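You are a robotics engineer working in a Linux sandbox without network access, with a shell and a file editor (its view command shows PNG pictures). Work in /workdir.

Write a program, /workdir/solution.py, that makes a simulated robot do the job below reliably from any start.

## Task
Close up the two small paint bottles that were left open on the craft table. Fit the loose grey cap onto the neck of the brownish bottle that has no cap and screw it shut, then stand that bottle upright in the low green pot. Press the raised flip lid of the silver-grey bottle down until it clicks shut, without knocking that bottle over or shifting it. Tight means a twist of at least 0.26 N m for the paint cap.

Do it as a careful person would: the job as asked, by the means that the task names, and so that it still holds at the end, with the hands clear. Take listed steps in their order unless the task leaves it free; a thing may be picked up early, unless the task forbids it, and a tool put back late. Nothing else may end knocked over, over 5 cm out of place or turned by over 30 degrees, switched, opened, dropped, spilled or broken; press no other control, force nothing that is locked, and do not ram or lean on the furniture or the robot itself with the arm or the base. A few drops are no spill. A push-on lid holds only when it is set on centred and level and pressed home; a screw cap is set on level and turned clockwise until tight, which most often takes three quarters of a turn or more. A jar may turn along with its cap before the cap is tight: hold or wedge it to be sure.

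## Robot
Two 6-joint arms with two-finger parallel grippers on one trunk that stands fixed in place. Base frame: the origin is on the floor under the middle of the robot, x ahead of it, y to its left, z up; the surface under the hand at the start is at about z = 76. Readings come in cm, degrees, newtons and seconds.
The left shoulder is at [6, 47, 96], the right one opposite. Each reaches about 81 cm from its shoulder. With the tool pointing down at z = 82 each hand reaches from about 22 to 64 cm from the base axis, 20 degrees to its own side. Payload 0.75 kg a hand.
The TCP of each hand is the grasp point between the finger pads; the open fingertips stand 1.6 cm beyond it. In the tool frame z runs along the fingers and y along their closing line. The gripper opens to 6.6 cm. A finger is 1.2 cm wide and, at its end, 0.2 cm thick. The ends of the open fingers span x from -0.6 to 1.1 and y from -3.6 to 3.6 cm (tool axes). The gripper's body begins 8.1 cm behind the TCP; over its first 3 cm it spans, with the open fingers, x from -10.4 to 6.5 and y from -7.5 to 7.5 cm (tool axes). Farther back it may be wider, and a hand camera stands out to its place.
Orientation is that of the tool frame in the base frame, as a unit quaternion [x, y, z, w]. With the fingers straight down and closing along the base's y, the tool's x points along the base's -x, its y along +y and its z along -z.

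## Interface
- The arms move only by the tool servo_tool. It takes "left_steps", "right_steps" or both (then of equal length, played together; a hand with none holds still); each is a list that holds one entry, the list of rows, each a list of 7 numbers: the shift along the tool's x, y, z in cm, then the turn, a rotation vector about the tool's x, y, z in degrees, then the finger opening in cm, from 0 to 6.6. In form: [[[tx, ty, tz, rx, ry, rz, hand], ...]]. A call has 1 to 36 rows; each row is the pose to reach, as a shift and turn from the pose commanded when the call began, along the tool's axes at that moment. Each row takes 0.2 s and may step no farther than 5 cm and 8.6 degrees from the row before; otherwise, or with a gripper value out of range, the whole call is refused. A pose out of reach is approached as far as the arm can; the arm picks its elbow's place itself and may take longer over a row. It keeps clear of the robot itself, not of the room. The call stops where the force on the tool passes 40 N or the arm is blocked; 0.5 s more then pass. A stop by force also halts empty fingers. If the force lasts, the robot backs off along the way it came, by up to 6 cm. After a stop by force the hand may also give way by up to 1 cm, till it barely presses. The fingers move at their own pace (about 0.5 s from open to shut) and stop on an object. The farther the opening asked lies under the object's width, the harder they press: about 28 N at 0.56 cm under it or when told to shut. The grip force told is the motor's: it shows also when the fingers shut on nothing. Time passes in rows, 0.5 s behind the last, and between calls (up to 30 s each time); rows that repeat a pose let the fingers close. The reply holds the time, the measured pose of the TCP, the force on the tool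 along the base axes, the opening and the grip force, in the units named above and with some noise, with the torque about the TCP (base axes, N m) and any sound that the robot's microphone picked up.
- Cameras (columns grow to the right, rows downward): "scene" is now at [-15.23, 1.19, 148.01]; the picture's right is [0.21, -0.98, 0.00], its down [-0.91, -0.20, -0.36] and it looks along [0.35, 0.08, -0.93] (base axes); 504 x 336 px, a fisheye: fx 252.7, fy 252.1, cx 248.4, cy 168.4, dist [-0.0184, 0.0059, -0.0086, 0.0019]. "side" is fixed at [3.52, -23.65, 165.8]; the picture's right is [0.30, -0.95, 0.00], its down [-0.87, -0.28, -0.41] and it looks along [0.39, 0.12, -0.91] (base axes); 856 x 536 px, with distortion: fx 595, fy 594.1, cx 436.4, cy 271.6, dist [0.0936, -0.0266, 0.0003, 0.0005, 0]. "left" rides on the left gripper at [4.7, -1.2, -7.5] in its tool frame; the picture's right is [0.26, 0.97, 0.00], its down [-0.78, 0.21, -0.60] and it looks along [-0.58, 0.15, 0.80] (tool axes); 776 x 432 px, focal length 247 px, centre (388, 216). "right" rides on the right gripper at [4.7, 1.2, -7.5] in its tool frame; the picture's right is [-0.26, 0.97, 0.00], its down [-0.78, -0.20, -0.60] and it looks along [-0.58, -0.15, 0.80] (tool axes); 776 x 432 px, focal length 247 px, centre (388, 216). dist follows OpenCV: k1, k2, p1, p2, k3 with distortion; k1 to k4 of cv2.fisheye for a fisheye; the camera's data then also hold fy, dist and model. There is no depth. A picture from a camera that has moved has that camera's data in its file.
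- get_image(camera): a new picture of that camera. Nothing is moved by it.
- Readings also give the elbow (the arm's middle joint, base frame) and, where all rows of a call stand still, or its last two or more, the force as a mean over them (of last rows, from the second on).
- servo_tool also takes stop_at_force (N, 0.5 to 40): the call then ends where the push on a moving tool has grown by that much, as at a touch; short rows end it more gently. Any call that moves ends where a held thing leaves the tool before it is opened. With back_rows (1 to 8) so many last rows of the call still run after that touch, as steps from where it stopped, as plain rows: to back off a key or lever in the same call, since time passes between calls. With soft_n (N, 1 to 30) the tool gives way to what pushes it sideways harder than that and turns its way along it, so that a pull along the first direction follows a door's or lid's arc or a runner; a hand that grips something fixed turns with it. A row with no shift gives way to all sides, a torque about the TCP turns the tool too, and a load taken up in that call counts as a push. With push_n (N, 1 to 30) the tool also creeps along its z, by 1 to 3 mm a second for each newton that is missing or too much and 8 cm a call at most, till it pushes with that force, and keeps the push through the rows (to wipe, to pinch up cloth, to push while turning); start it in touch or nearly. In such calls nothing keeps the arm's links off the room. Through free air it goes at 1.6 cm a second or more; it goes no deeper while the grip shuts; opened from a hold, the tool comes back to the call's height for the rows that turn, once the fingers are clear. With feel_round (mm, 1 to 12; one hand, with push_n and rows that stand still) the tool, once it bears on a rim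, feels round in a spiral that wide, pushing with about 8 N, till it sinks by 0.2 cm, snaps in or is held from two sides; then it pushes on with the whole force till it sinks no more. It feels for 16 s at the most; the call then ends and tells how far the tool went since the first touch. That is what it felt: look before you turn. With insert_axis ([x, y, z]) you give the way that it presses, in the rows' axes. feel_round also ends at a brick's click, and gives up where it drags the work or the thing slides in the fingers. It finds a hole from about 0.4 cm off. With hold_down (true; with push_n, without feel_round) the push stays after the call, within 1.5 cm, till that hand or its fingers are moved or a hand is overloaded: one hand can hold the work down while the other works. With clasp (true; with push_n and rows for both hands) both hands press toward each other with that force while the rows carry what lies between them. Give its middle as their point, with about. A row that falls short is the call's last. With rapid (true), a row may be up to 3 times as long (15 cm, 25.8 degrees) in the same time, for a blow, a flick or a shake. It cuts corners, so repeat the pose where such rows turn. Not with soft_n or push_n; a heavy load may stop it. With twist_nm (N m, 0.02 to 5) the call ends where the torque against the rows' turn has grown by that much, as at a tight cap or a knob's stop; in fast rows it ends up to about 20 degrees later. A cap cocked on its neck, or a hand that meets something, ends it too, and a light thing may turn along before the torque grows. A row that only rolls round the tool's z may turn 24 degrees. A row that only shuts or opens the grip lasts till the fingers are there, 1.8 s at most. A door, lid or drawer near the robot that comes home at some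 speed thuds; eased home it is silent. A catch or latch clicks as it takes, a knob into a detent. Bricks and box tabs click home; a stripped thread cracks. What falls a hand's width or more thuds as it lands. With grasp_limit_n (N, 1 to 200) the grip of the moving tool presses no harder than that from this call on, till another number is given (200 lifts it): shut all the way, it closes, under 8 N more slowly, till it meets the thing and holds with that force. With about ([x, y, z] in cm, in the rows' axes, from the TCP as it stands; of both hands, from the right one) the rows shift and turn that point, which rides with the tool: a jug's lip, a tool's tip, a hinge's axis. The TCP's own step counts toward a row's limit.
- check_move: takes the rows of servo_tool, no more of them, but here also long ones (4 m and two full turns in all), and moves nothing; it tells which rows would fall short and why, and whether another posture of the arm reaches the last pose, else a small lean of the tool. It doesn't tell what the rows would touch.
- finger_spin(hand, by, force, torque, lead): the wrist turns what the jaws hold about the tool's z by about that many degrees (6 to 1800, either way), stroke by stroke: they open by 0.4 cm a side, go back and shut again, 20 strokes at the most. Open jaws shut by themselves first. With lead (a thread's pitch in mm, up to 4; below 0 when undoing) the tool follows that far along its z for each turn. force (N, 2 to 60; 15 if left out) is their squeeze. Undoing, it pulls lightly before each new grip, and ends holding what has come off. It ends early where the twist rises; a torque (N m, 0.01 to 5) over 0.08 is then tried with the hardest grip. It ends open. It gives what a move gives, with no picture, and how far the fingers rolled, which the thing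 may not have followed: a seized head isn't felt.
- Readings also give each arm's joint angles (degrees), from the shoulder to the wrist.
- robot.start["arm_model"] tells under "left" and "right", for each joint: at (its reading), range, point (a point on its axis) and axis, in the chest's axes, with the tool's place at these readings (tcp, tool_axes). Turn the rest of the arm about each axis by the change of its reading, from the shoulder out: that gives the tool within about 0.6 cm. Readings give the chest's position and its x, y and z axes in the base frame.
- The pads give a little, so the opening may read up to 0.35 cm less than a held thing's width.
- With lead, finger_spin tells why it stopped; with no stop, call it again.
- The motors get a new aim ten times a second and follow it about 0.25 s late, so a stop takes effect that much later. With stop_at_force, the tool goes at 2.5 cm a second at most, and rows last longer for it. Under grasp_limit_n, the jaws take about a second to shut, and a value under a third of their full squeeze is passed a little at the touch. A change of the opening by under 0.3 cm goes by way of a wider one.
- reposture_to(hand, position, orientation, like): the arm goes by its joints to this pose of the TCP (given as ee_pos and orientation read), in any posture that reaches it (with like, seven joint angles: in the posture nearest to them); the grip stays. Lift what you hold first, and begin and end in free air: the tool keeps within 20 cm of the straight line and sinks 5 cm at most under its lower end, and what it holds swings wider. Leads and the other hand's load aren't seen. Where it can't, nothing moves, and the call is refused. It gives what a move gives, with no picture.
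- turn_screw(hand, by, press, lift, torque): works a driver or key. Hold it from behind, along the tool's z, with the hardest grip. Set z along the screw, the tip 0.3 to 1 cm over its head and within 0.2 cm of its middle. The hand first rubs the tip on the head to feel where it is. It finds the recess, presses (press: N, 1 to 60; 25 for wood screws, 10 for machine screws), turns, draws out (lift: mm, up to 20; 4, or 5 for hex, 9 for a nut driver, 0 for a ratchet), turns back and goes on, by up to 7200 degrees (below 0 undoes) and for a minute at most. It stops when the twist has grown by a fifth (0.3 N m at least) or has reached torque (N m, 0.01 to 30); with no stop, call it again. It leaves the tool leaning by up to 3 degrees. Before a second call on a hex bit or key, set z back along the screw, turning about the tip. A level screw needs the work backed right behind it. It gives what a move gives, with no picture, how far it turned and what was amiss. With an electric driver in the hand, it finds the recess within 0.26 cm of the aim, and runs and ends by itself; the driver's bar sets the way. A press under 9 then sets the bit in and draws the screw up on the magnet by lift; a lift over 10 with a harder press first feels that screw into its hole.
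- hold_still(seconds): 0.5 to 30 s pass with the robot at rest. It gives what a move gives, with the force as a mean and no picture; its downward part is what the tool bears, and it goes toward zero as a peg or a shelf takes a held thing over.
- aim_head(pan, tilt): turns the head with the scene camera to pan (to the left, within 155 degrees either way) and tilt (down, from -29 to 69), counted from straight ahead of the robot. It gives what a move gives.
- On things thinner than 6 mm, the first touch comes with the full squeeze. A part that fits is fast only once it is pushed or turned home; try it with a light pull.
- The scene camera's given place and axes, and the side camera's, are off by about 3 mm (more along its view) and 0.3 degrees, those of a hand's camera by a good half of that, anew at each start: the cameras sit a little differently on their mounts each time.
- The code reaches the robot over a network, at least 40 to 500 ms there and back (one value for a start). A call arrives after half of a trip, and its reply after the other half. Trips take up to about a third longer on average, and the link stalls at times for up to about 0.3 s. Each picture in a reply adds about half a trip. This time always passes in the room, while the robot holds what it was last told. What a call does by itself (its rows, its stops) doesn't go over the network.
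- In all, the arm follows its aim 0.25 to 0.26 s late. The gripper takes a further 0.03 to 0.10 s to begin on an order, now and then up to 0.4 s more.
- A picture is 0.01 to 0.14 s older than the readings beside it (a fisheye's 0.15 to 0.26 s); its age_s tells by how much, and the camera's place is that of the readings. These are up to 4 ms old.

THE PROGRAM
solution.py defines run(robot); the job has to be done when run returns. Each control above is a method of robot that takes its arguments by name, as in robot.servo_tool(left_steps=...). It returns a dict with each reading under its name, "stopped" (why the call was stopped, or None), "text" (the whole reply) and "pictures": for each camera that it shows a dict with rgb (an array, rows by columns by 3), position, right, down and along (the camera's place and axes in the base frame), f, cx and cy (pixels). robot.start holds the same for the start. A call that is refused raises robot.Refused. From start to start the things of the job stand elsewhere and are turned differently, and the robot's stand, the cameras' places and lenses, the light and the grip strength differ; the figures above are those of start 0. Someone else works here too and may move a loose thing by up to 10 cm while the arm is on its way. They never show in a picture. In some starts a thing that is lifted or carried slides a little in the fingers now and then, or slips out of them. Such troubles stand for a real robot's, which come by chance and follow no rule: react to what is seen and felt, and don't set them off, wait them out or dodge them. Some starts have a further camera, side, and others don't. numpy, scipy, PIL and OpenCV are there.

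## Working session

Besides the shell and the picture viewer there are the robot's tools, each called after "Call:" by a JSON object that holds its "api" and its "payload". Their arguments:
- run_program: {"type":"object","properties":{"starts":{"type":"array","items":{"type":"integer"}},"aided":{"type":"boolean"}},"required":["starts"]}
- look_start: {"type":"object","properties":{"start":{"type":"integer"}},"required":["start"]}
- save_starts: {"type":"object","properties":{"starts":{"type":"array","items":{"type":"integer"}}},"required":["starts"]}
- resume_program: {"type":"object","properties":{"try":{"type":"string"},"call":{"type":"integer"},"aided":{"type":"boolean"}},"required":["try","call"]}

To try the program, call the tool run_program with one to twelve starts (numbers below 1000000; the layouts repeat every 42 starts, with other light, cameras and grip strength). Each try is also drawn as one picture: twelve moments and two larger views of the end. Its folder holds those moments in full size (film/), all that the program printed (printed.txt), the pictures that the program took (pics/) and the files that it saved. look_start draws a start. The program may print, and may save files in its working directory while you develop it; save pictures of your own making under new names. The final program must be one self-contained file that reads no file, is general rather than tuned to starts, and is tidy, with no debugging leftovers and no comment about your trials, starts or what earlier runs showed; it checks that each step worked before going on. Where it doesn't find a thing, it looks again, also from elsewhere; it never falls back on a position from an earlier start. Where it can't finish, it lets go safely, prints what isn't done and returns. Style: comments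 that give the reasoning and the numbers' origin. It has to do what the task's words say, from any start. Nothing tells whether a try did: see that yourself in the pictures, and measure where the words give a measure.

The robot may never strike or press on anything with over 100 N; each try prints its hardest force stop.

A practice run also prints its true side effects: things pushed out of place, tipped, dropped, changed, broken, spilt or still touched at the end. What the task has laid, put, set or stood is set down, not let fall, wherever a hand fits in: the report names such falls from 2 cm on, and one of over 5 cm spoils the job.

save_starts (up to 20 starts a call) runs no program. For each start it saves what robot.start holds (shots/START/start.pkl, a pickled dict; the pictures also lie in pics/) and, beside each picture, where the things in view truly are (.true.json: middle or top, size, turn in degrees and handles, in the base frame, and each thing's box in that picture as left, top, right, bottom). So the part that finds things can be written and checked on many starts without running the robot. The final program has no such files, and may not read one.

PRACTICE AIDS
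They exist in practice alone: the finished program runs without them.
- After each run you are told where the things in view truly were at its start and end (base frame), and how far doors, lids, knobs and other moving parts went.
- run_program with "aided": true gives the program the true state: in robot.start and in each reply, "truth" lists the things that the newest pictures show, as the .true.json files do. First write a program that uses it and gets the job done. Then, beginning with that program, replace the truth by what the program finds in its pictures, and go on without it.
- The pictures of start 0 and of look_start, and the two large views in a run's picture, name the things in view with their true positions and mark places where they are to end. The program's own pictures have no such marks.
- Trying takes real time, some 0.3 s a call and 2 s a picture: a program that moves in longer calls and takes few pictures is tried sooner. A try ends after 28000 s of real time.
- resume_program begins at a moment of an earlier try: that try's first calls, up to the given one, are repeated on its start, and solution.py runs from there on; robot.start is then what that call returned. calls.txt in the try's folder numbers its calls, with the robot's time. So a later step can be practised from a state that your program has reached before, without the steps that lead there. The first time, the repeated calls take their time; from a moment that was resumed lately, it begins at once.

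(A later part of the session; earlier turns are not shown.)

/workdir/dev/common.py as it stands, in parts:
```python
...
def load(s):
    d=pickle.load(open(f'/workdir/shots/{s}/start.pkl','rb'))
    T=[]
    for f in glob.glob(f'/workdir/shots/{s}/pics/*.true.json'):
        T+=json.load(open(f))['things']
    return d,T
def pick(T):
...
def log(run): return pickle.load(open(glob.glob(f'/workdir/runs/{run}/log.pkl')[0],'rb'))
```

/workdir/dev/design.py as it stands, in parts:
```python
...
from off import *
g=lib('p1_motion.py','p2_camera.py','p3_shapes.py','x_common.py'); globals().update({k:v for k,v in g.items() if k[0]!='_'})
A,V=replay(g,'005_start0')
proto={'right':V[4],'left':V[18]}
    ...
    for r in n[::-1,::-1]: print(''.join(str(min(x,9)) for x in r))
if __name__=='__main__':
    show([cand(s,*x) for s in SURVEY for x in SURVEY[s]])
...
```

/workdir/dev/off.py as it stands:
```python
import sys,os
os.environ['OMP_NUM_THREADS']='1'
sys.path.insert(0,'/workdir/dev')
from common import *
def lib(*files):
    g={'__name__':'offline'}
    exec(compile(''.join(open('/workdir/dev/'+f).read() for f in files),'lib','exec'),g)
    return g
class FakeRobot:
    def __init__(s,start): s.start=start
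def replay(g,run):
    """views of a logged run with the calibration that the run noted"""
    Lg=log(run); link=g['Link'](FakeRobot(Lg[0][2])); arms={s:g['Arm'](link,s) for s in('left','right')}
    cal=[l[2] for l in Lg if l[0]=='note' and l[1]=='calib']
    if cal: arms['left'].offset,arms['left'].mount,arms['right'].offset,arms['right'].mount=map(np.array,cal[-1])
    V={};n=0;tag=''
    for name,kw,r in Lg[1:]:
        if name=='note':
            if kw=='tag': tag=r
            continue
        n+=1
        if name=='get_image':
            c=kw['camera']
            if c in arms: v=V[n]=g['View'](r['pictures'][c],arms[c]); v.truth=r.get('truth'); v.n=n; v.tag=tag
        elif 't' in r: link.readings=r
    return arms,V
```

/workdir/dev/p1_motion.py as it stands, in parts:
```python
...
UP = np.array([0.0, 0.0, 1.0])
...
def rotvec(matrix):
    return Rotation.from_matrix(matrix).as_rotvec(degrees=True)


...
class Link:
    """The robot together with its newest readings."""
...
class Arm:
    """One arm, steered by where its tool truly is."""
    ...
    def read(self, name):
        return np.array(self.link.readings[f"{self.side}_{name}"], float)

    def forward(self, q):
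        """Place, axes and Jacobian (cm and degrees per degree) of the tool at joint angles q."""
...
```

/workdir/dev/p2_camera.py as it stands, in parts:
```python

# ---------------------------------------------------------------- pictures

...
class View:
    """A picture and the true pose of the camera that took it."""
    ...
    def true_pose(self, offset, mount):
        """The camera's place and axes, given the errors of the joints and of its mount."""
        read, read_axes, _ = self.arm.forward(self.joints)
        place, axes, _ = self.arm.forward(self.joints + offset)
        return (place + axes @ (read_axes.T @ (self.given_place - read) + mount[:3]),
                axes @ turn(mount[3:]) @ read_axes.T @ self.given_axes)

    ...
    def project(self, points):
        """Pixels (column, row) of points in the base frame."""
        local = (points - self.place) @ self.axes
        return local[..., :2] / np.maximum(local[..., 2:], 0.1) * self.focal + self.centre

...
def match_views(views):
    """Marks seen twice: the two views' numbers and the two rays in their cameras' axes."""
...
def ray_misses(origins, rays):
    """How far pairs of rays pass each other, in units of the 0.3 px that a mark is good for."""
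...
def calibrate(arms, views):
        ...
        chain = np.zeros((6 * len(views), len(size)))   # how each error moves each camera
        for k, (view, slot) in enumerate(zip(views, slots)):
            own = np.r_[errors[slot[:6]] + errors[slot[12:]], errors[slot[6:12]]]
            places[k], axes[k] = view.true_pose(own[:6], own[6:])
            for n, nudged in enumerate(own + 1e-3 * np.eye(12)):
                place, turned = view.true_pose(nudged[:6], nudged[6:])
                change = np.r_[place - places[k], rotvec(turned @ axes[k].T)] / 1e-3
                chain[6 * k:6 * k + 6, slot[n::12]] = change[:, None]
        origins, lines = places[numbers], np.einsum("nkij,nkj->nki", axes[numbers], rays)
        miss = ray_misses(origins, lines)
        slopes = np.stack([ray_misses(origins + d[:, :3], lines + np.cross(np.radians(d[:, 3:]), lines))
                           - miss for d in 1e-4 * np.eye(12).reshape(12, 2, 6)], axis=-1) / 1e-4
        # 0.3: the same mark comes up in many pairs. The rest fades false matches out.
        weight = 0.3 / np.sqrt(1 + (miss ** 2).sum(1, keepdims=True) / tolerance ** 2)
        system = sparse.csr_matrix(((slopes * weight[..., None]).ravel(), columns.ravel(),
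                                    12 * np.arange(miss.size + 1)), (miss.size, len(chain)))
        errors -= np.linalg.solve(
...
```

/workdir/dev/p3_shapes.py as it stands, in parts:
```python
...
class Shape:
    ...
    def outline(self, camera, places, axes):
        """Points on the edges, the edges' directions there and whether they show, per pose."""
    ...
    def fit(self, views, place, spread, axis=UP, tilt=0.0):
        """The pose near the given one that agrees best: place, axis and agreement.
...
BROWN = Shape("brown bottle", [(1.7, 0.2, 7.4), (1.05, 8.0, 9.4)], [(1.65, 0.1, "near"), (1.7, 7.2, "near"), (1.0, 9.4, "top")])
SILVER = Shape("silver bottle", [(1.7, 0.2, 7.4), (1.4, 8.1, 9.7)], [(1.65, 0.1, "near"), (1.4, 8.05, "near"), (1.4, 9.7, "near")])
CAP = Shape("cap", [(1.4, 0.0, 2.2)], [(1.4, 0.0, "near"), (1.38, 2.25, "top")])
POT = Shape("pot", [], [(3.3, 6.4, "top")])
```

```bash
cd /workdir && cat > dev/ba2.py <<'E'
import sys,time; sys.path.insert(0,'/workdir/dev')
from off import *
g=lib('p1_motion.py','p2_camera.py','p3_shapes.py'); globals().update({k:v for k,v in g.items() if k[0]!='_'})
def old(run):
    s=int(run.split('start')[1]);d,T=load(s);link=Link(FakeRobot(d));A={k:Arm(link,k) for k in('left','right')};V=[]
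    for l in log(run):
        if l[0]=='move': link.readings=l[4]
        elif l[1] in A: V.append(View(l[2]['pictures'][l[1]],A[l[1]]))
    return A,V,pick(T)
def lever(v):
    p,a,J=v.arm.forward(v.joints);return np.degrees(J[2]+np.radians(np.cross(J[3:].T,a@[-1.5,0,-12]))[:,2])/50
def ba(A,views,numbers,rays,sag=0,gain=0,foc=0,play=1):
    arms=list(A.values());K=27
    size=np.r_[np.tile(np.r_[[2.5]*6+[.2]*6,np.broadcast_to(sag,6),[gain]*6,[foc]*3],2),np.tile(np.array([.07]*3+[.15]*3)*play,len(views))]+1e-6
    B=[]
    for k,v in enumerate(views):
        M=np.zeros((12,len(size)));o=K*arms.index(v.arm);M[:,o:o+12]=np.eye(12);M[:6,o+12:o+18]=np.diag(lever(v));M[:6,o+18:o+24]=np.diag((v.joints-[30,20,90,0,70,0])/100);M[:6,2*K+6*k:2*K+6*k+6]=np.eye(6);B.append(M)
    columns = np.repeat((6 * numbers[..., None] + np.arange(6)).reshape(-1, 12), 3, axis=0)
    errors = np.zeros(len(size))
    for tolerance in np.maximum(1.5, 40 * 0.55 ** np.arange(11)):
        places, axes = np.zeros((len(views), 3)), np.zeros((len(views), 3, 3))
        chain = np.zeros((6 * len(views), len(size)))
        for k, view in enumerate(views):
            own = B[k]@errors
            places[k], axes[k] = view.true_pose(own[:6], own[6:]);view.place,view.axes=places[k],axes[k]
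            D=[]
            for n, nudged in enumerate(own + 1e-3 * np.eye(12)):
                place, turned = view.true_pose(nudged[:6], nudged[6:])
                D.append(np.r_[place - places[k], rotvec(turned @ axes[k].T)] / 1e-3)
            chain[6*k:6*k+6]=np.array(D).T@B[k]
        origins, lines = places[numbers], np.einsum("nkij,nkj->nki", axes[numbers], rays)
        miss = ray_misses(origins, lines)
        slopes = np.stack([ray_misses(origins + d[:, :3], lines + np.cross(np.radians(d[:, 3:]), lines)) - miss for d in 1e-4 * np.eye(12).reshape(12, 2, 6)], axis=-1) / 1e-4
        weight = 0.3 / np.sqrt(1 + (miss ** 2).sum(1, keepdims=True) / tolerance ** 2)
        system = sparse.csr_matrix(((slopes * weight[..., None]).ravel(), columns.ravel(), 12 * np.arange(miss.size + 1)), (miss.size, len(chain)))
        H=chain.T @ (system.T @ system).toarray() @ chain + np.diag(size ** -2.0)
        errors -= np.linalg.solve(H, chain.T @ (system.T @ (miss * weight).ravel()) + errors / size ** 2)
    return errors[:2*K].reshape(2,K),np.sqrt(np.diag(np.linalg.inv(H)))[:2*K].reshape(2,K),errors[2*K:].reshape(-1,6)
if __name__=='__main__':
  for run in sys.argv[1:]:
    A,V,T=old(run);c=f'/tmp/mv_{run}.pkl'
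    if not os.path.exists(c): pickle.dump(match_views(V),open(c,'wb'))
    numbers,rays=pickle.load(open(c,'rb'));k=max(1,len(numbers)//10000);numbers,rays=numbers[::k],rays[::k]
    for kw in({},dict(sag=[0,3,3,5,5,0]),dict(gain=2)):
        e,s,p=ba(A,V,numbers,rays,**kw);print(run,kw,'play rms',np.sqrt((p**2).mean(0))*10)
        sl=slice(12,18) if 'sag' in kw else slice(18,24)
        for i in(0,1): print('  ',e[i,:6],e[i,6:9],e[i,sl],s[i,sl])
        print('   err',[sh.fit(V,np.r_[T[k]['centre'][:2],76],.5)[0]-np.r_[T[k]['centre'][:2],76] for k,sh in(('brown',BROWN),('silver',SILVER),('pot',POT))])
E
(python dev/ba2.py 004_start0 > /tmp/o0 &  python dev/ba2.py 004_start1 004_start2 > /tmp/o1; wait); cat /tmp/o0 /tmp/o1
```

```text
004_start0 {} play rms [0.14 0.16 0.12 0.43 0.45 0.28]
   [ 1.5  -0.85  0.6  -2.33 -0.45  2.65] [ 0.1   0.05 -0.14] [ 0. -0.  0. -0.  0.  0.] [0. 0. 0. 0. 0. 0.]
   [-1.63 -0.07  0.13  3.91  1.71 -0.25] [-0.01 -0.02 -0.14] [ 0. -0. -0.  0.  0.  0.] [0. 0. 0. 0. 0. 0.]
   err [array([-0.58,  0.03,  0.17]), array([-0.49, -0.01,  0.18]), array([-0.76,  0.1 ,  0.44])]
004_start0 {'sag': [0, 3, 3, 5, 5, 0]} play rms [0.14 0.15 0.11 0.39 0.42 0.26]
   [ 1.47 -0.57  0.94 -2.3  -0.41  2.65] [ 0.1   0.04 -0.15] [ 0.    0.28  0.44 -1.85  0.31  0.  ] [0.   0.59 1.86 2.11 2.06 0.  ]
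   [-1.6   0.1   0.42  3.94  1.7  -0.25] [ 0.   -0.02 -0.17] [0.   0.09 0.49 0.92 0.21 0.  ] [0.   0.23 1.25 2.1  1.97 0.  ]
   err [array([-0.61,  0.06,  0.14]), array([-0.53,  0.02,  0.14]), array([-0.78,  0.14,  0.43])]
004_start0 {'gain': 2} play rms [0.15 0.17 0.12 0.4  0.39 0.24]
   [ 1.67 -0.39  0.17 -2.22 -0.39  2.63] [ 0.02  0.05 -0.15] [-0.43 -0.21  0.51 -0.32  0.25 -0.1 ] [0.59 0.78 0.57 0.48 0.33 0.22]
   [-1.76 -0.18  0.41  3.89  1.59 -0.3 ] [-0.03 -0.03 -0.15] [-0.15 -0.65 -0.91  0.19 -0.12  0.  ] [0.35 0.37 0.48 0.55 0.39 0.08]
   err [array([-0.61, -0.17,  0.18]), array([-0.5 , -0.28,  0.16]), array([-0.77,  0.02,  0.51])]
004_start1 {} play rms [0.12 0.16 0.08 0.23 0.29 0.33]
   [ 0.02  0.09 -0.29 -0.02  1.32 -2.93] [-0.05  0.17  0.11] [ 0.  0.  0.  0.  0. -0.] [0. 0. 0. 0. 0. 0.]
   [-0.24  0.29 -0.34  0.58  1.33  3.14] [-0.03  0.09 -0.1 ] [-0. -0. -0. -0.  0. -0.] [0. 0. 0. 0. 0. 0.]
   err [array([-0.36,  0.01,  0.11]), array([-0.34,  0.04,  0.12]), array([-0.5 , -0.03,  0.39])]
004_start1 {'sag': [0, 3, 3, 5, 5, 0]} play rms [0.12 0.15 0.08 0.24 0.27 0.31]
   [ 0.01 -0.66  0.18 -0.05  1.42 -2.89] [-0.05  0.16  0.06] [ 0.   -0.68  0.66  1.08  1.24  0.  ] [0.   0.57 1.85 2.12 2.03 0.  ]
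   [-0.2   0.39 -0.26  0.6   1.33  3.13] [-0.03  0.09 -0.12] [ 0.    0.11  0.2   1.11  0.92 -0.  ] [0.   0.21 1.26 2.13 1.97 0.  ]
   err [array([-0.38,  0.07,  0.16]), array([-0.37,  0.1 ,  0.18]), array([-0.5 , -0.02,  0.41])]
004_start1 {'gain': 2} play rms [0.11 0.15 0.09 0.24 0.25 0.31]
   [ 0.06  0.18 -0.44 -0.01  1.46 -2.9 ] [-0.11  0.17  0.07] [-0.1   0.78  0.52  0.01  0.32 -0.19] [0.57 0.73 0.56 0.48 0.33 0.22]
   [-0.26  0.25 -0.31  0.58  1.28  3.12] [-0.05  0.08 -0.11] [-0.22 -0.4  -0.38  0.01  0.16 -0.06] [0.35 0.34 0.46 0.56 0.38 0.08]
   err [array([-0.35, -0.04,  0.18]), array([-0.32, -0.03,  0.19]), array([-0.49, -0.04,  0.45])]
004_start2 {} play rms [0.13 0.12 0.1  0.38 0.29 0.27]
   [-1.08  0.08 -0.38  2.14  0.68  0.91] [ 0.04 -0.08 -0.1 ] [ 0. -0.  0.  0. -0. -0.] [0. 0. 0. 0. 0. 0.]
   [ 1.15  0.08 -0.22 -2.75 -1.62 -0.57] [-0.11  0.2   0.05] [-0.  0. -0. -0. -0. -0.] [0. 0. 0. 0. 0. 0.]
   err [array([ 0.32, -0.04,  0.05]), array([0.28, 0.01, 0.03]), array([ 0.41, -0.09,  0.37])]
004_start2 {'sag': [0, 3, 3, 5, 5, 0]} play rms [0.13 0.12 0.1  0.38 0.28 0.24]
   [-1.07 -0.   -0.47  2.13  0.67  0.91] [ 0.04 -0.08 -0.1 ] [ 0.   -0.08 -0.11  1.23 -0.03  0.  ] [0.   0.59 1.89 2.14 2.14 0.  ]
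   [ 1.14 -0.03  0.03 -2.76 -1.63 -0.56] [-0.11  0.21  0.04] [ 0.   -0.08  0.36 -0.36 -0.18 -0.  ] [0.   0.21 1.28 2.1  1.97 0.  ]
   err [array([ 0.32, -0.06,  0.07]), array([ 0.29, -0.  ,  0.04]), array([ 0.38, -0.08,  0.39])]
004_start2 {'gain': 2} play rms [0.12 0.12 0.1  0.39 0.29 0.21]
   [-1.05  0.18 -0.54  2.15  0.77  0.93] [-0.   -0.08 -0.09] [ 0.04  0.3   0.47  0.1   0.08 -0.19] [0.59 0.77 0.59 0.49 0.35 0.23]
   [ 1.08 -0.02 -0.14 -2.77 -1.61 -0.58] [-0.12  0.2   0.05] [-0.04 -0.09 -0.26 -0.15 -0.12 -0.03] [0.35 0.35 0.47 0.56 0.38 0.08]
   err [array([ 0.34, -0.14,  0.08]), array([ 0.32, -0.1 ,  0.06]), array([ 0.4 , -0.17,  0.4 ])]
```

```bash
cd /workdir && python - <<'E'
s=open('dev/ba2.py').read()
s=s.replace("chain[6*k:6*k+6]=np.array(D).T@B[k]","chain[6*k:6*k+6]=np.array(D).T@B[k];o=K*arms.index(view.arm);chain[6*k:6*k+3,o+24:o+27]=np.eye(3);places[k]+=errors[o+24:o+27]")
s=s.replace("    return errors[:2*K]","""    sl=lines/lines[...,2:];ok=(np.linalg.norm(miss[:,:2],axis=1)<1)&(np.linalg.norm(sl[:,0]-sl[:,1],axis=1)>.4);h=miss[:,2]*4+.5
    P=(origins+sl*(76+h[:,None,None]-origins[...,2:]))[:,0];print('   hist',np.histogram(h[ok],np.arange(-.65,1.5,.1))[0],'miss',np.median(abs(miss[:,:2])))
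    w=ok&(P[:,0]<50)&(abs(h)<.7);print('   wood',w.sum(),np.linalg.lstsq(np.c_[P[w,:2]-[40,-15],np.ones(w.sum())],h[w],rcond=None)[0]*[57,57,1])
    return errors[:2*K]""")
s=s.replace("for kw in({},dict(sag=[0,3,3,5,5,0]),dict(gain=2))","for kw in({},dict(foc=.7))").replace("slice(18,24)","slice(24,27)")
open('dev/ba2.py','w').write(s)
E
(python dev/ba2.py 004_start0 > /tmp/o0 &  python dev/ba2.py 004_start1 004_start2 > /tmp/o1; wait); cat /tmp/o0 /tmp/o1
```

```text
   hist [  8   4  10  14  18  39  70 207 739 568 177  65  33  22  34  38  37  50  86 169  94] miss 0.3348080663493059
   wood 1860 [-0.18 -0.01  0.22]
004_start0 {} play rms [0.14 0.16 0.12 0.43 0.45 0.28]
   [ 1.5  -0.85  0.6  -2.33 -0.45  2.65] [ 0.1   0.05 -0.14] [-0.  0. -0.] [0. 0. 0.]
   [-1.63 -0.07  0.13  3.91  1.71 -0.25] [-0.01 -0.02 -0.14] [ 0. -0.  0.] [0. 0. 0.]
   err [array([-0.58,  0.03,  0.17]), array([-0.49, -0.01,  0.18]), array([-0.76,  0.1 ,  0.44])]
   hist [  6   4   7   8  10  12  26  40  85 252 686 542 181  75  34  30  39  49  53  86 171] miss 0.3328644060115735
   wood 1804 [-0.27 -0.06  0.39]
004_start0 {'foc': 0.7} play rms [0.14 0.17 0.13 0.35 0.45 0.27]
   [ 1.37 -0.94  0.68 -2.21 -0.44  2.73] [ 0.08  0.03 -0.12] [-0.13  0.06  0.14] [0.67 0.5  0.32]
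   [-1.36  0.21  0.32  3.93  1.42 -0.21] [-0.01 -0.01 -0.04] [ 0.13 -0.06  0.62] [0.67 0.5  0.26]
   err [array([-0.62,  0.13,  0.34]), array([-0.59,  0.11,  0.33]), array([-0.73,  0.16,  0.68])]
   hist [   5    9    5   17   25   37   84  337 1402  617  177   66   46   40   21   17   36   66  153  253  116] miss 0.27756471481006256
   wood 2571 [-0.1  -0.09  0.2 ]
004_start1 {} play rms [0.12 0.16 0.08 0.23 0.29 0.33]
   [ 0.02  0.09 -0.29 -0.02  1.32 -2.93] [-0.05  0.17  0.11] [-0. -0.  0.] [0. 0. 0.]
   [-0.24  0.29 -0.34  0.58  1.33  3.14] [-0.03  0.09 -0.1 ] [0. 0. 0.] [0. 0. 0.]
   err [array([-0.36,  0.01,  0.11]), array([-0.34,  0.04,  0.12]), array([-0.5 , -0.03,  0.39])]
   hist [   2    2    4    5    9    8   16   37   37   95  285 1247  769  195   78   48   36   30   35   63  142] miss 0.27422252216498166
   wood 2414 [-0.26 -0.04  0.49]
004_start1 {'foc': 0.7} play rms [0.12 0.14 0.08 0.26 0.26 0.24]
   [-0.04 -0.12  0.18  0.06  1.2  -2.91] [-0.02  0.17  0.13] [-0.01 -0.07  0.4 ] [0.67 0.5  0.3 ]
   [-0.15  0.45 -0.03  0.65  1.    3.15] [-0.04  0.09  0.02] [0.01 0.07 0.71] [0.67 0.5  0.25]
   err [array([-0.49,  0.12,  0.41]), array([-0.48,  0.14,  0.43]), array([-0.58,  0.05,  0.67])]
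   hist [  4   5  10  22  36  81 286 691 587 213  80  71  37  23  20  35  31  34  73 118 105] miss 0.30032661609748246
   wood 1884 [ 0.04 -0.16  0.12]
004_start2 {} play rms [0.13 0.12 0.1  0.38 0.29 0.27]
   [-1.08  0.08 -0.38  2.14  0.68  0.91] [ 0.04 -0.08 -0.1 ] [ 0. -0.  0.] [0. 0. 0.]
   [ 1.15  0.08 -0.22 -2.75 -1.62 -0.57] [-0.11  0.2   0.05] [-0.  0.  0.] [0. 0. 0.]
   err [array([ 0.32, -0.04,  0.05]), array([0.28, 0.01, 0.03]), array([ 0.41, -0.09,  0.37])]
   hist [  3   5   5  10   9  27  40  77 265 735 594 203  70  67  29  25  22  32  35  48  97] miss 0.3008719247860988
   wood 1849 [-0.01 -0.1   0.31]
004_start2 {'foc': 0.7} play rms [0.13 0.11 0.1  0.38 0.29 0.2 ]
   [-1.03  0.02 -0.02  2.13  0.55  0.9 ] [ 0.07 -0.06 -0.09] [ 0.1  -0.1   0.42] [0.67 0.51 0.33]
   [ 1.04  0.09 -0.09 -2.7  -1.72 -0.58] [-0.12  0.2   0.09] [-0.1   0.1   0.31] [0.67 0.51 0.26]
   err [array([ 0.26, -0.03,  0.26]), array([0.24, 0.01, 0.25]), array([ 0.28, -0.07,  0.55])]
```

```bash
cd /workdir && cat > /tmp/g.py <<'E'
import sys,time; sys.path.insert(0,'/workdir/dev')
from off import *
g=lib('p1_motion.py','p2_camera.py','p3_shapes.py'); globals().update({k:v for k,v in g.items() if k[0]!='_'})
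A,V=replay(g,'005_start0'); A2,V2=replay(g,'012_start0')
def crop(sh,v,p,a=UP,S=300):
    pts,_,shown=sh.outline(v.place,p[None],a[None]);u=v.project(pts[0][shown[0]])
    c=(u.min(0)+u.max(0))/2;h=(u.max(0)-u.min(0)).max()*.62;k=S/2/h
    im=cv2.warpAffine((255*(v.rgb/255.)**.7).astype('uint8'),np.array([[k,0,S/2-k*c[0]],[0,k,S/2-k*c[1]]]),(S,S),flags=cv2.INTER_CUBIC)
    for x in (u-c)*k+S/2: cv2.circle(im,tuple(np.round(x).astype(int).tolist()),1,(0,255,0),-1)
    return im
ims=[]
for sh,vs,p in [(BROWN,[V[30],V[32],V[36]],(43.1,-17,76.2)),(BROWN,[V[67],V[70],V[72]],(35,-4,76.4)),(CAP,[V[80],V[91],V[32],V[36]],(46.4,-27,76.2)),(SILVER,[V2[8]],(47,-1,76.2)),(SILVER,[V2[13]],(47,-1,76.4))]:
    r=sh.fit(vs,np.array(p),.4);print(sh.name,r)
    for v in vs:
        s=sh.fit([v],np.array(p),.4);print('   ',s[0],s[2]);ims.append(crop(sh,v,r[0],S=420))
cv2.imwrite('/tmp/m.png',np.vstack([np.hstack(ims[i:i+4]) for i in(0,4,8)])[...,::-1])
P=np.array([np.r_[load(s)[0]['left_ee_pos'],load(s)[0]['right_ee_pos']] for s in range(40)]);print(P.min(0),P.max(0))
E
python /tmp/g.py
```

```text
brown bottle (array([ 42.95, -16.92,  76.17]), array([0., 0., 1.]), np.float64(0.7288235843916552))
    [ 43.02 -16.92  76.01] 0.7529988570904457
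    [ 42.97 -16.89  76.15] 0.7767043601655848
    [ 42.94 -16.92  76.17] 0.7133385645598266
brown bottle (array([34.82, -4.27, 76.28]), array([0., 0., 1.]), np.float64(0.5324914617423141))
    [34.78 -4.14 76.21] 0.6913239584493314
    [34.81 -4.19 76.25] 0.6489972448719248
    [34.79 -4.3  76.3 ] 0.6427797268467289
cap (array([ 46.31, -26.93,  76.11]), array([0., 0., 1.]), np.float64(0.6187588150826957))
    [ 46.43 -26.92  75.95] 0.7255753780718533
    [ 46.4  -26.91  76.08] 0.7121599434097575
    [ 46.3  -26.95  76.04] 0.8006220261538369
    [ 46.32 -26.99  76.04] 0.8407071372310714
silver bottle (array([46.54, -0.77, 76.5 ]), array([0., 0., 1.]), np.float64(0.6206686179930727))
    [46.54 -0.77 76.5 ] 0.6206686179930727
silver bottle (array([47.01, -0.74, 76.63]), array([0., 0., 1.]), np.float64(0.6448877673976234))
    [47.01 -0.74 76.63] 0.6448877673976234
[ 27.43   1.85  98.99  26.01 -40.96  99.2 ] [ 35.21  11.13 107.53  46.03 -12.86 112.04]
```

View /tmp/m.png

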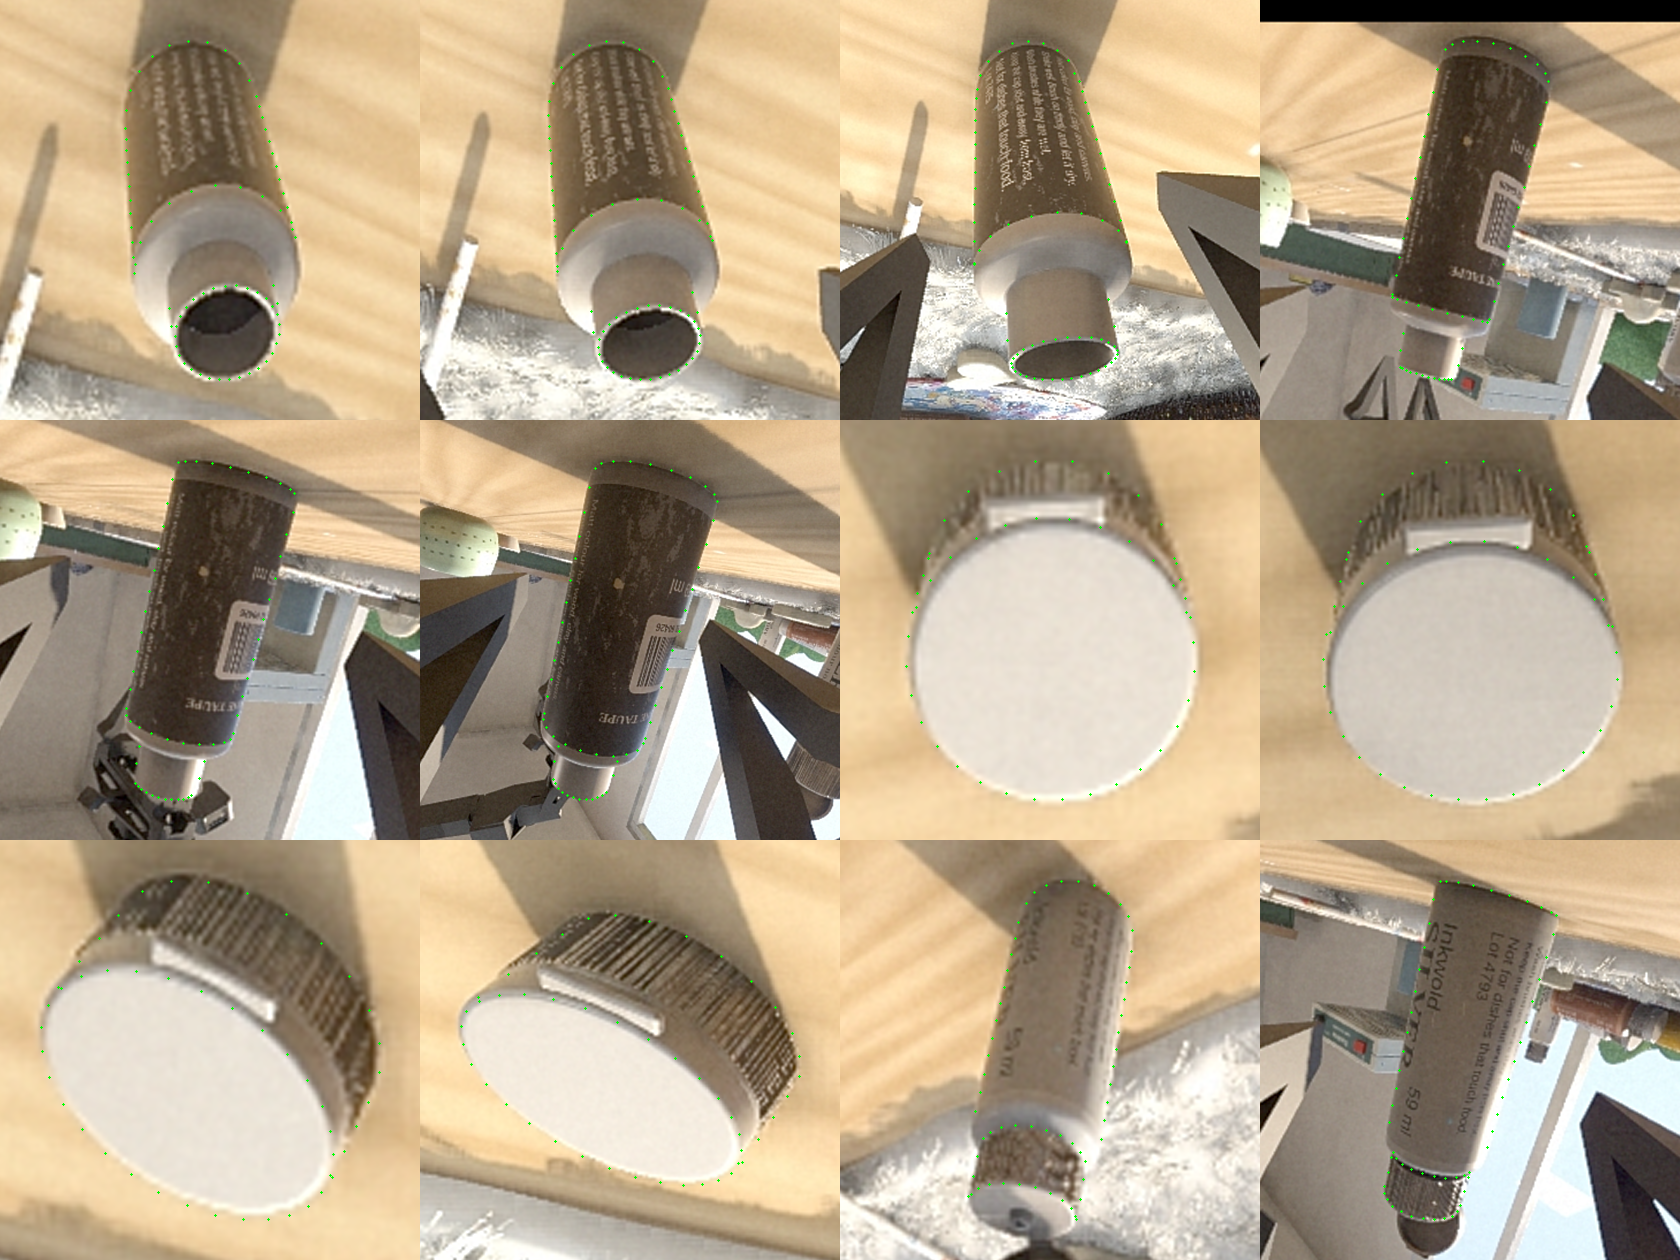

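```bash
cd /workdir && grep -E '^S' runs/010*/dbg.txt | cut -c1-170 | tail -28; grep -h click runs/012*/dbg.txt | head -1 | cut -c1-250; grep -h feel_round runs/007*/dbg.txt | cut -c1-600
```

```text
S first [34.91 -4.28 86.34] q6 166.2 Tz 0.08 g 2.6 ([35.5, -4.2, 80.7], -39.0, 0) ([35.5, -4.2, 85.1], 70.0, 0)  
S open [35.25 -4.11 86.3 ] q6 61.7 Tz 0.1 g 5.52 ([35.4, -4.3, 80.7], -39.0, 0) ([35.4, -4.3, 85.1], 70.0, 0)  
S shut [35.23 -4.08 86.33] q6 62.0 Tz -0.05 g 2.69 ([35.3, -4.3, 80.7], -39.0, 1) ([35.3, -4.4, 85.1], 69.0, 1)  
S turn [35.28 -4.22 86.28] q6 96.5 Tz 0.07 g 2.69 ([35.4, -4.2, 80.7], -39.0, 1) ([35.4, -4.3, 85.1], 35.0, 1)  
S turn [35.26 -4.2  86.25] q6 131.8 Tz 0.06 g 2.69 ([35.6, -4.1, 80.7], -39.0, 0) ([35.6, -4.2, 85.1], 0.0, 1)  
S turn [35.14 -4.12 86.21] q6 166.5 Tz 0.12 g 2.69 ([35.7, -4.1, 80.7], -39.0, 0) ([35.6, -4.1, 85.0], -35.0, 0)  
S open [35.13 -4.12 86.25] q6 62.7 Tz -0.07 g 5.49 ([35.3, -4.3, 80.7], -39.0, 0) ([35.3, -4.3, 85.0], -36.0, 0)  
S shut [35.12 -4.11 86.3 ] q6 62.6 Tz -0.05 g 2.62 ([35.3, -4.3, 80.7], -40.0, 0) ([35.3, -4.3, 85.0], -35.0, 0)  
S turn [35.14 -4.17 86.28] q6 97.2 Tz 0.08 g 2.62 ([35.4, -4.2, 80.8], -39.0, 0) ([35.4, -4.3, 85.1], -70.0, 0)  
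S turn [35.1  -4.21 86.29] q6 132.0 Tz 0.09 g 2.62 ([35.5, -4.2, 80.8], -39.0, 0) ([35.5, -4.2, 85.1], -105.0, 0)  
S turn [35.05 -4.18 86.33] q6 167.0 Tz 0.08 g 2.62 ([35.6, -4.2, 80.8], -39.0, 0) ([35.6, -4.2, 85.1], -140.0, 0)  
S open [35.16 -4.16 86.18] q6 63.1 Tz 0.09 g 5.52 ([35.3, -4.3, 80.8], -40.0, 0) ([35.3, -4.3, 85.0], -140.0, 0)  
S shut [35.12 -4.14 86.13] q6 63.3 Tz -0.02 g 2.62 ([35.2, -4.3, 80.7], -40.0, 1) ([35.3, -4.4, 85.0], -140.0, 1)  
S turn [35.05 -4.27 86.09] q6 97.5 Tz 0.11 g 2.62 ([35.3, -4.3, 80.7], -40.0, 1) ([35.3, -4.3, 84.9], -174.0, 1)  
S turn [34.94 -4.24 86.07] q6 127.1 Tz -0.13 g 2.6 ([35.3, -4.2, 80.7], -42.0, 1) ([35.3, -4.2, 84.9], 159.0, 1) stopped in row 7 (right hand): the torque grew by the amo
S step [34.92 -4.24 86.07] q6 128.5 Tz 0.39 g 2.6 ([35.3, -4.2, 80.7], -42.0, 1) ([35.3, -4.2, 84.9], 158.0, 1)  
S step [34.88 -4.23 86.06] q6 132.6 Tz 0.51 g 2.6 ([35.3, -4.2, 80.7], -43.0, 1) ([35.3, -4.2, 84.9], 155.0, 1)  
S step [34.88 -4.19 86.05] q6 136.3 Tz 0.48 g 2.6 ([35.3, -4.2, 80.7], -43.0, 1) ([35.3, -4.2, 84.9], 153.0, 1)  
S step [34.78 -4.13 86.05] q6 141.1 Tz 0.32 g 2.62 ([35.2, -4.1, 80.7], -46.0, 1) ([35.2, -4.2, 84.9], 149.0, 1)  
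S step [34.76 -4.07 86.06] q6 144.9 Tz 0.37 g 2.62 ([35.2, -4.1, 80.7], -49.0, 1) ([35.2, -4.1, 84.9], 146.0, 1)  
S step [34.64 -4.   86.05] q6 148.8 Tz 0.37 g 2.62 ([35.1, -4.0, 80.7], -53.0, 1) ([35.1, -4.0, 84.9], 142.0, 1)  
S step [34.6  -3.98 86.05] q6 151.7 Tz 0.59 g 2.62 ([35.1, -3.9, 80.7], -55.0, 1) ([35.1, -4.0, 84.9], 139.0, 1)  
S step [34.59 -3.98 86.05] q6 156.0 Tz 0.57 g 2.62 ([35.1, -3.9, 80.7], -55.0, 1) ([35.1, -4.0, 84.9], 135.0, 1)  
S step [34.59 -3.98 86.06] q6 159.7 Tz 0.63 g 2.63 ([35.1, -3.9, 80.7], -55.0, 1) ([35.1, -4.0, 84.9], 133.0, 1)  
S step [34.59 -3.98 86.06] q6 164.2 Tz 0.47 g 2.65 ([35.1, -3.9, 80.7], -55.0, 1) ([35.1, -4.0, 84.9], 133.0, 1)  
S step [34.59 -3.99 86.06] q6 168.1 Tz 0.51 g 2.66 ([35.1, -3.9, 80.7], -55.0, 1) ([35.1, -4.0, 84.9], 133.0, 1)  
S step [34.59 -3.99 86.06] q6 172.2 Tz 0.43 g 2.67 ([35.1, -3.9, 80.7], -55.0, 1) ([35.2, -4.0, 84.9], 133.0, 1)  
  #31 servo_ r t 40.0 p [45.4, -0.05, 88.78] q6 1.5 F [-1.6, -0.2, 4.5] T [-0.15, 0.01, 0.01] g 0.0 21.3   {'heard': 'click'}
  #46 servo_ r t 75.3 p [35.25, -3.65, 86.29] q6 86.8 F [0.8, 0.5, 2.6] T [0.16, 0.11, 0.0] g 2.6 27.5 {'push_n': 8, 'feel_round': 3} stopped in row 10 (right hand): it sank and bears again, or is held from two sides; the commanded pose is now the measured one {'left_mean force': [0.86, -0.53, 0.77], 'right_mean force': [-0.13, -0.08, 12.04], 'the right tool went since the first touch': [-0.04, 0.04, -1.06], 'stopped in row 10 (right hand)': 'it sank and bears again, or is held from two sides; the commanded pose is now the measured one'}
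```

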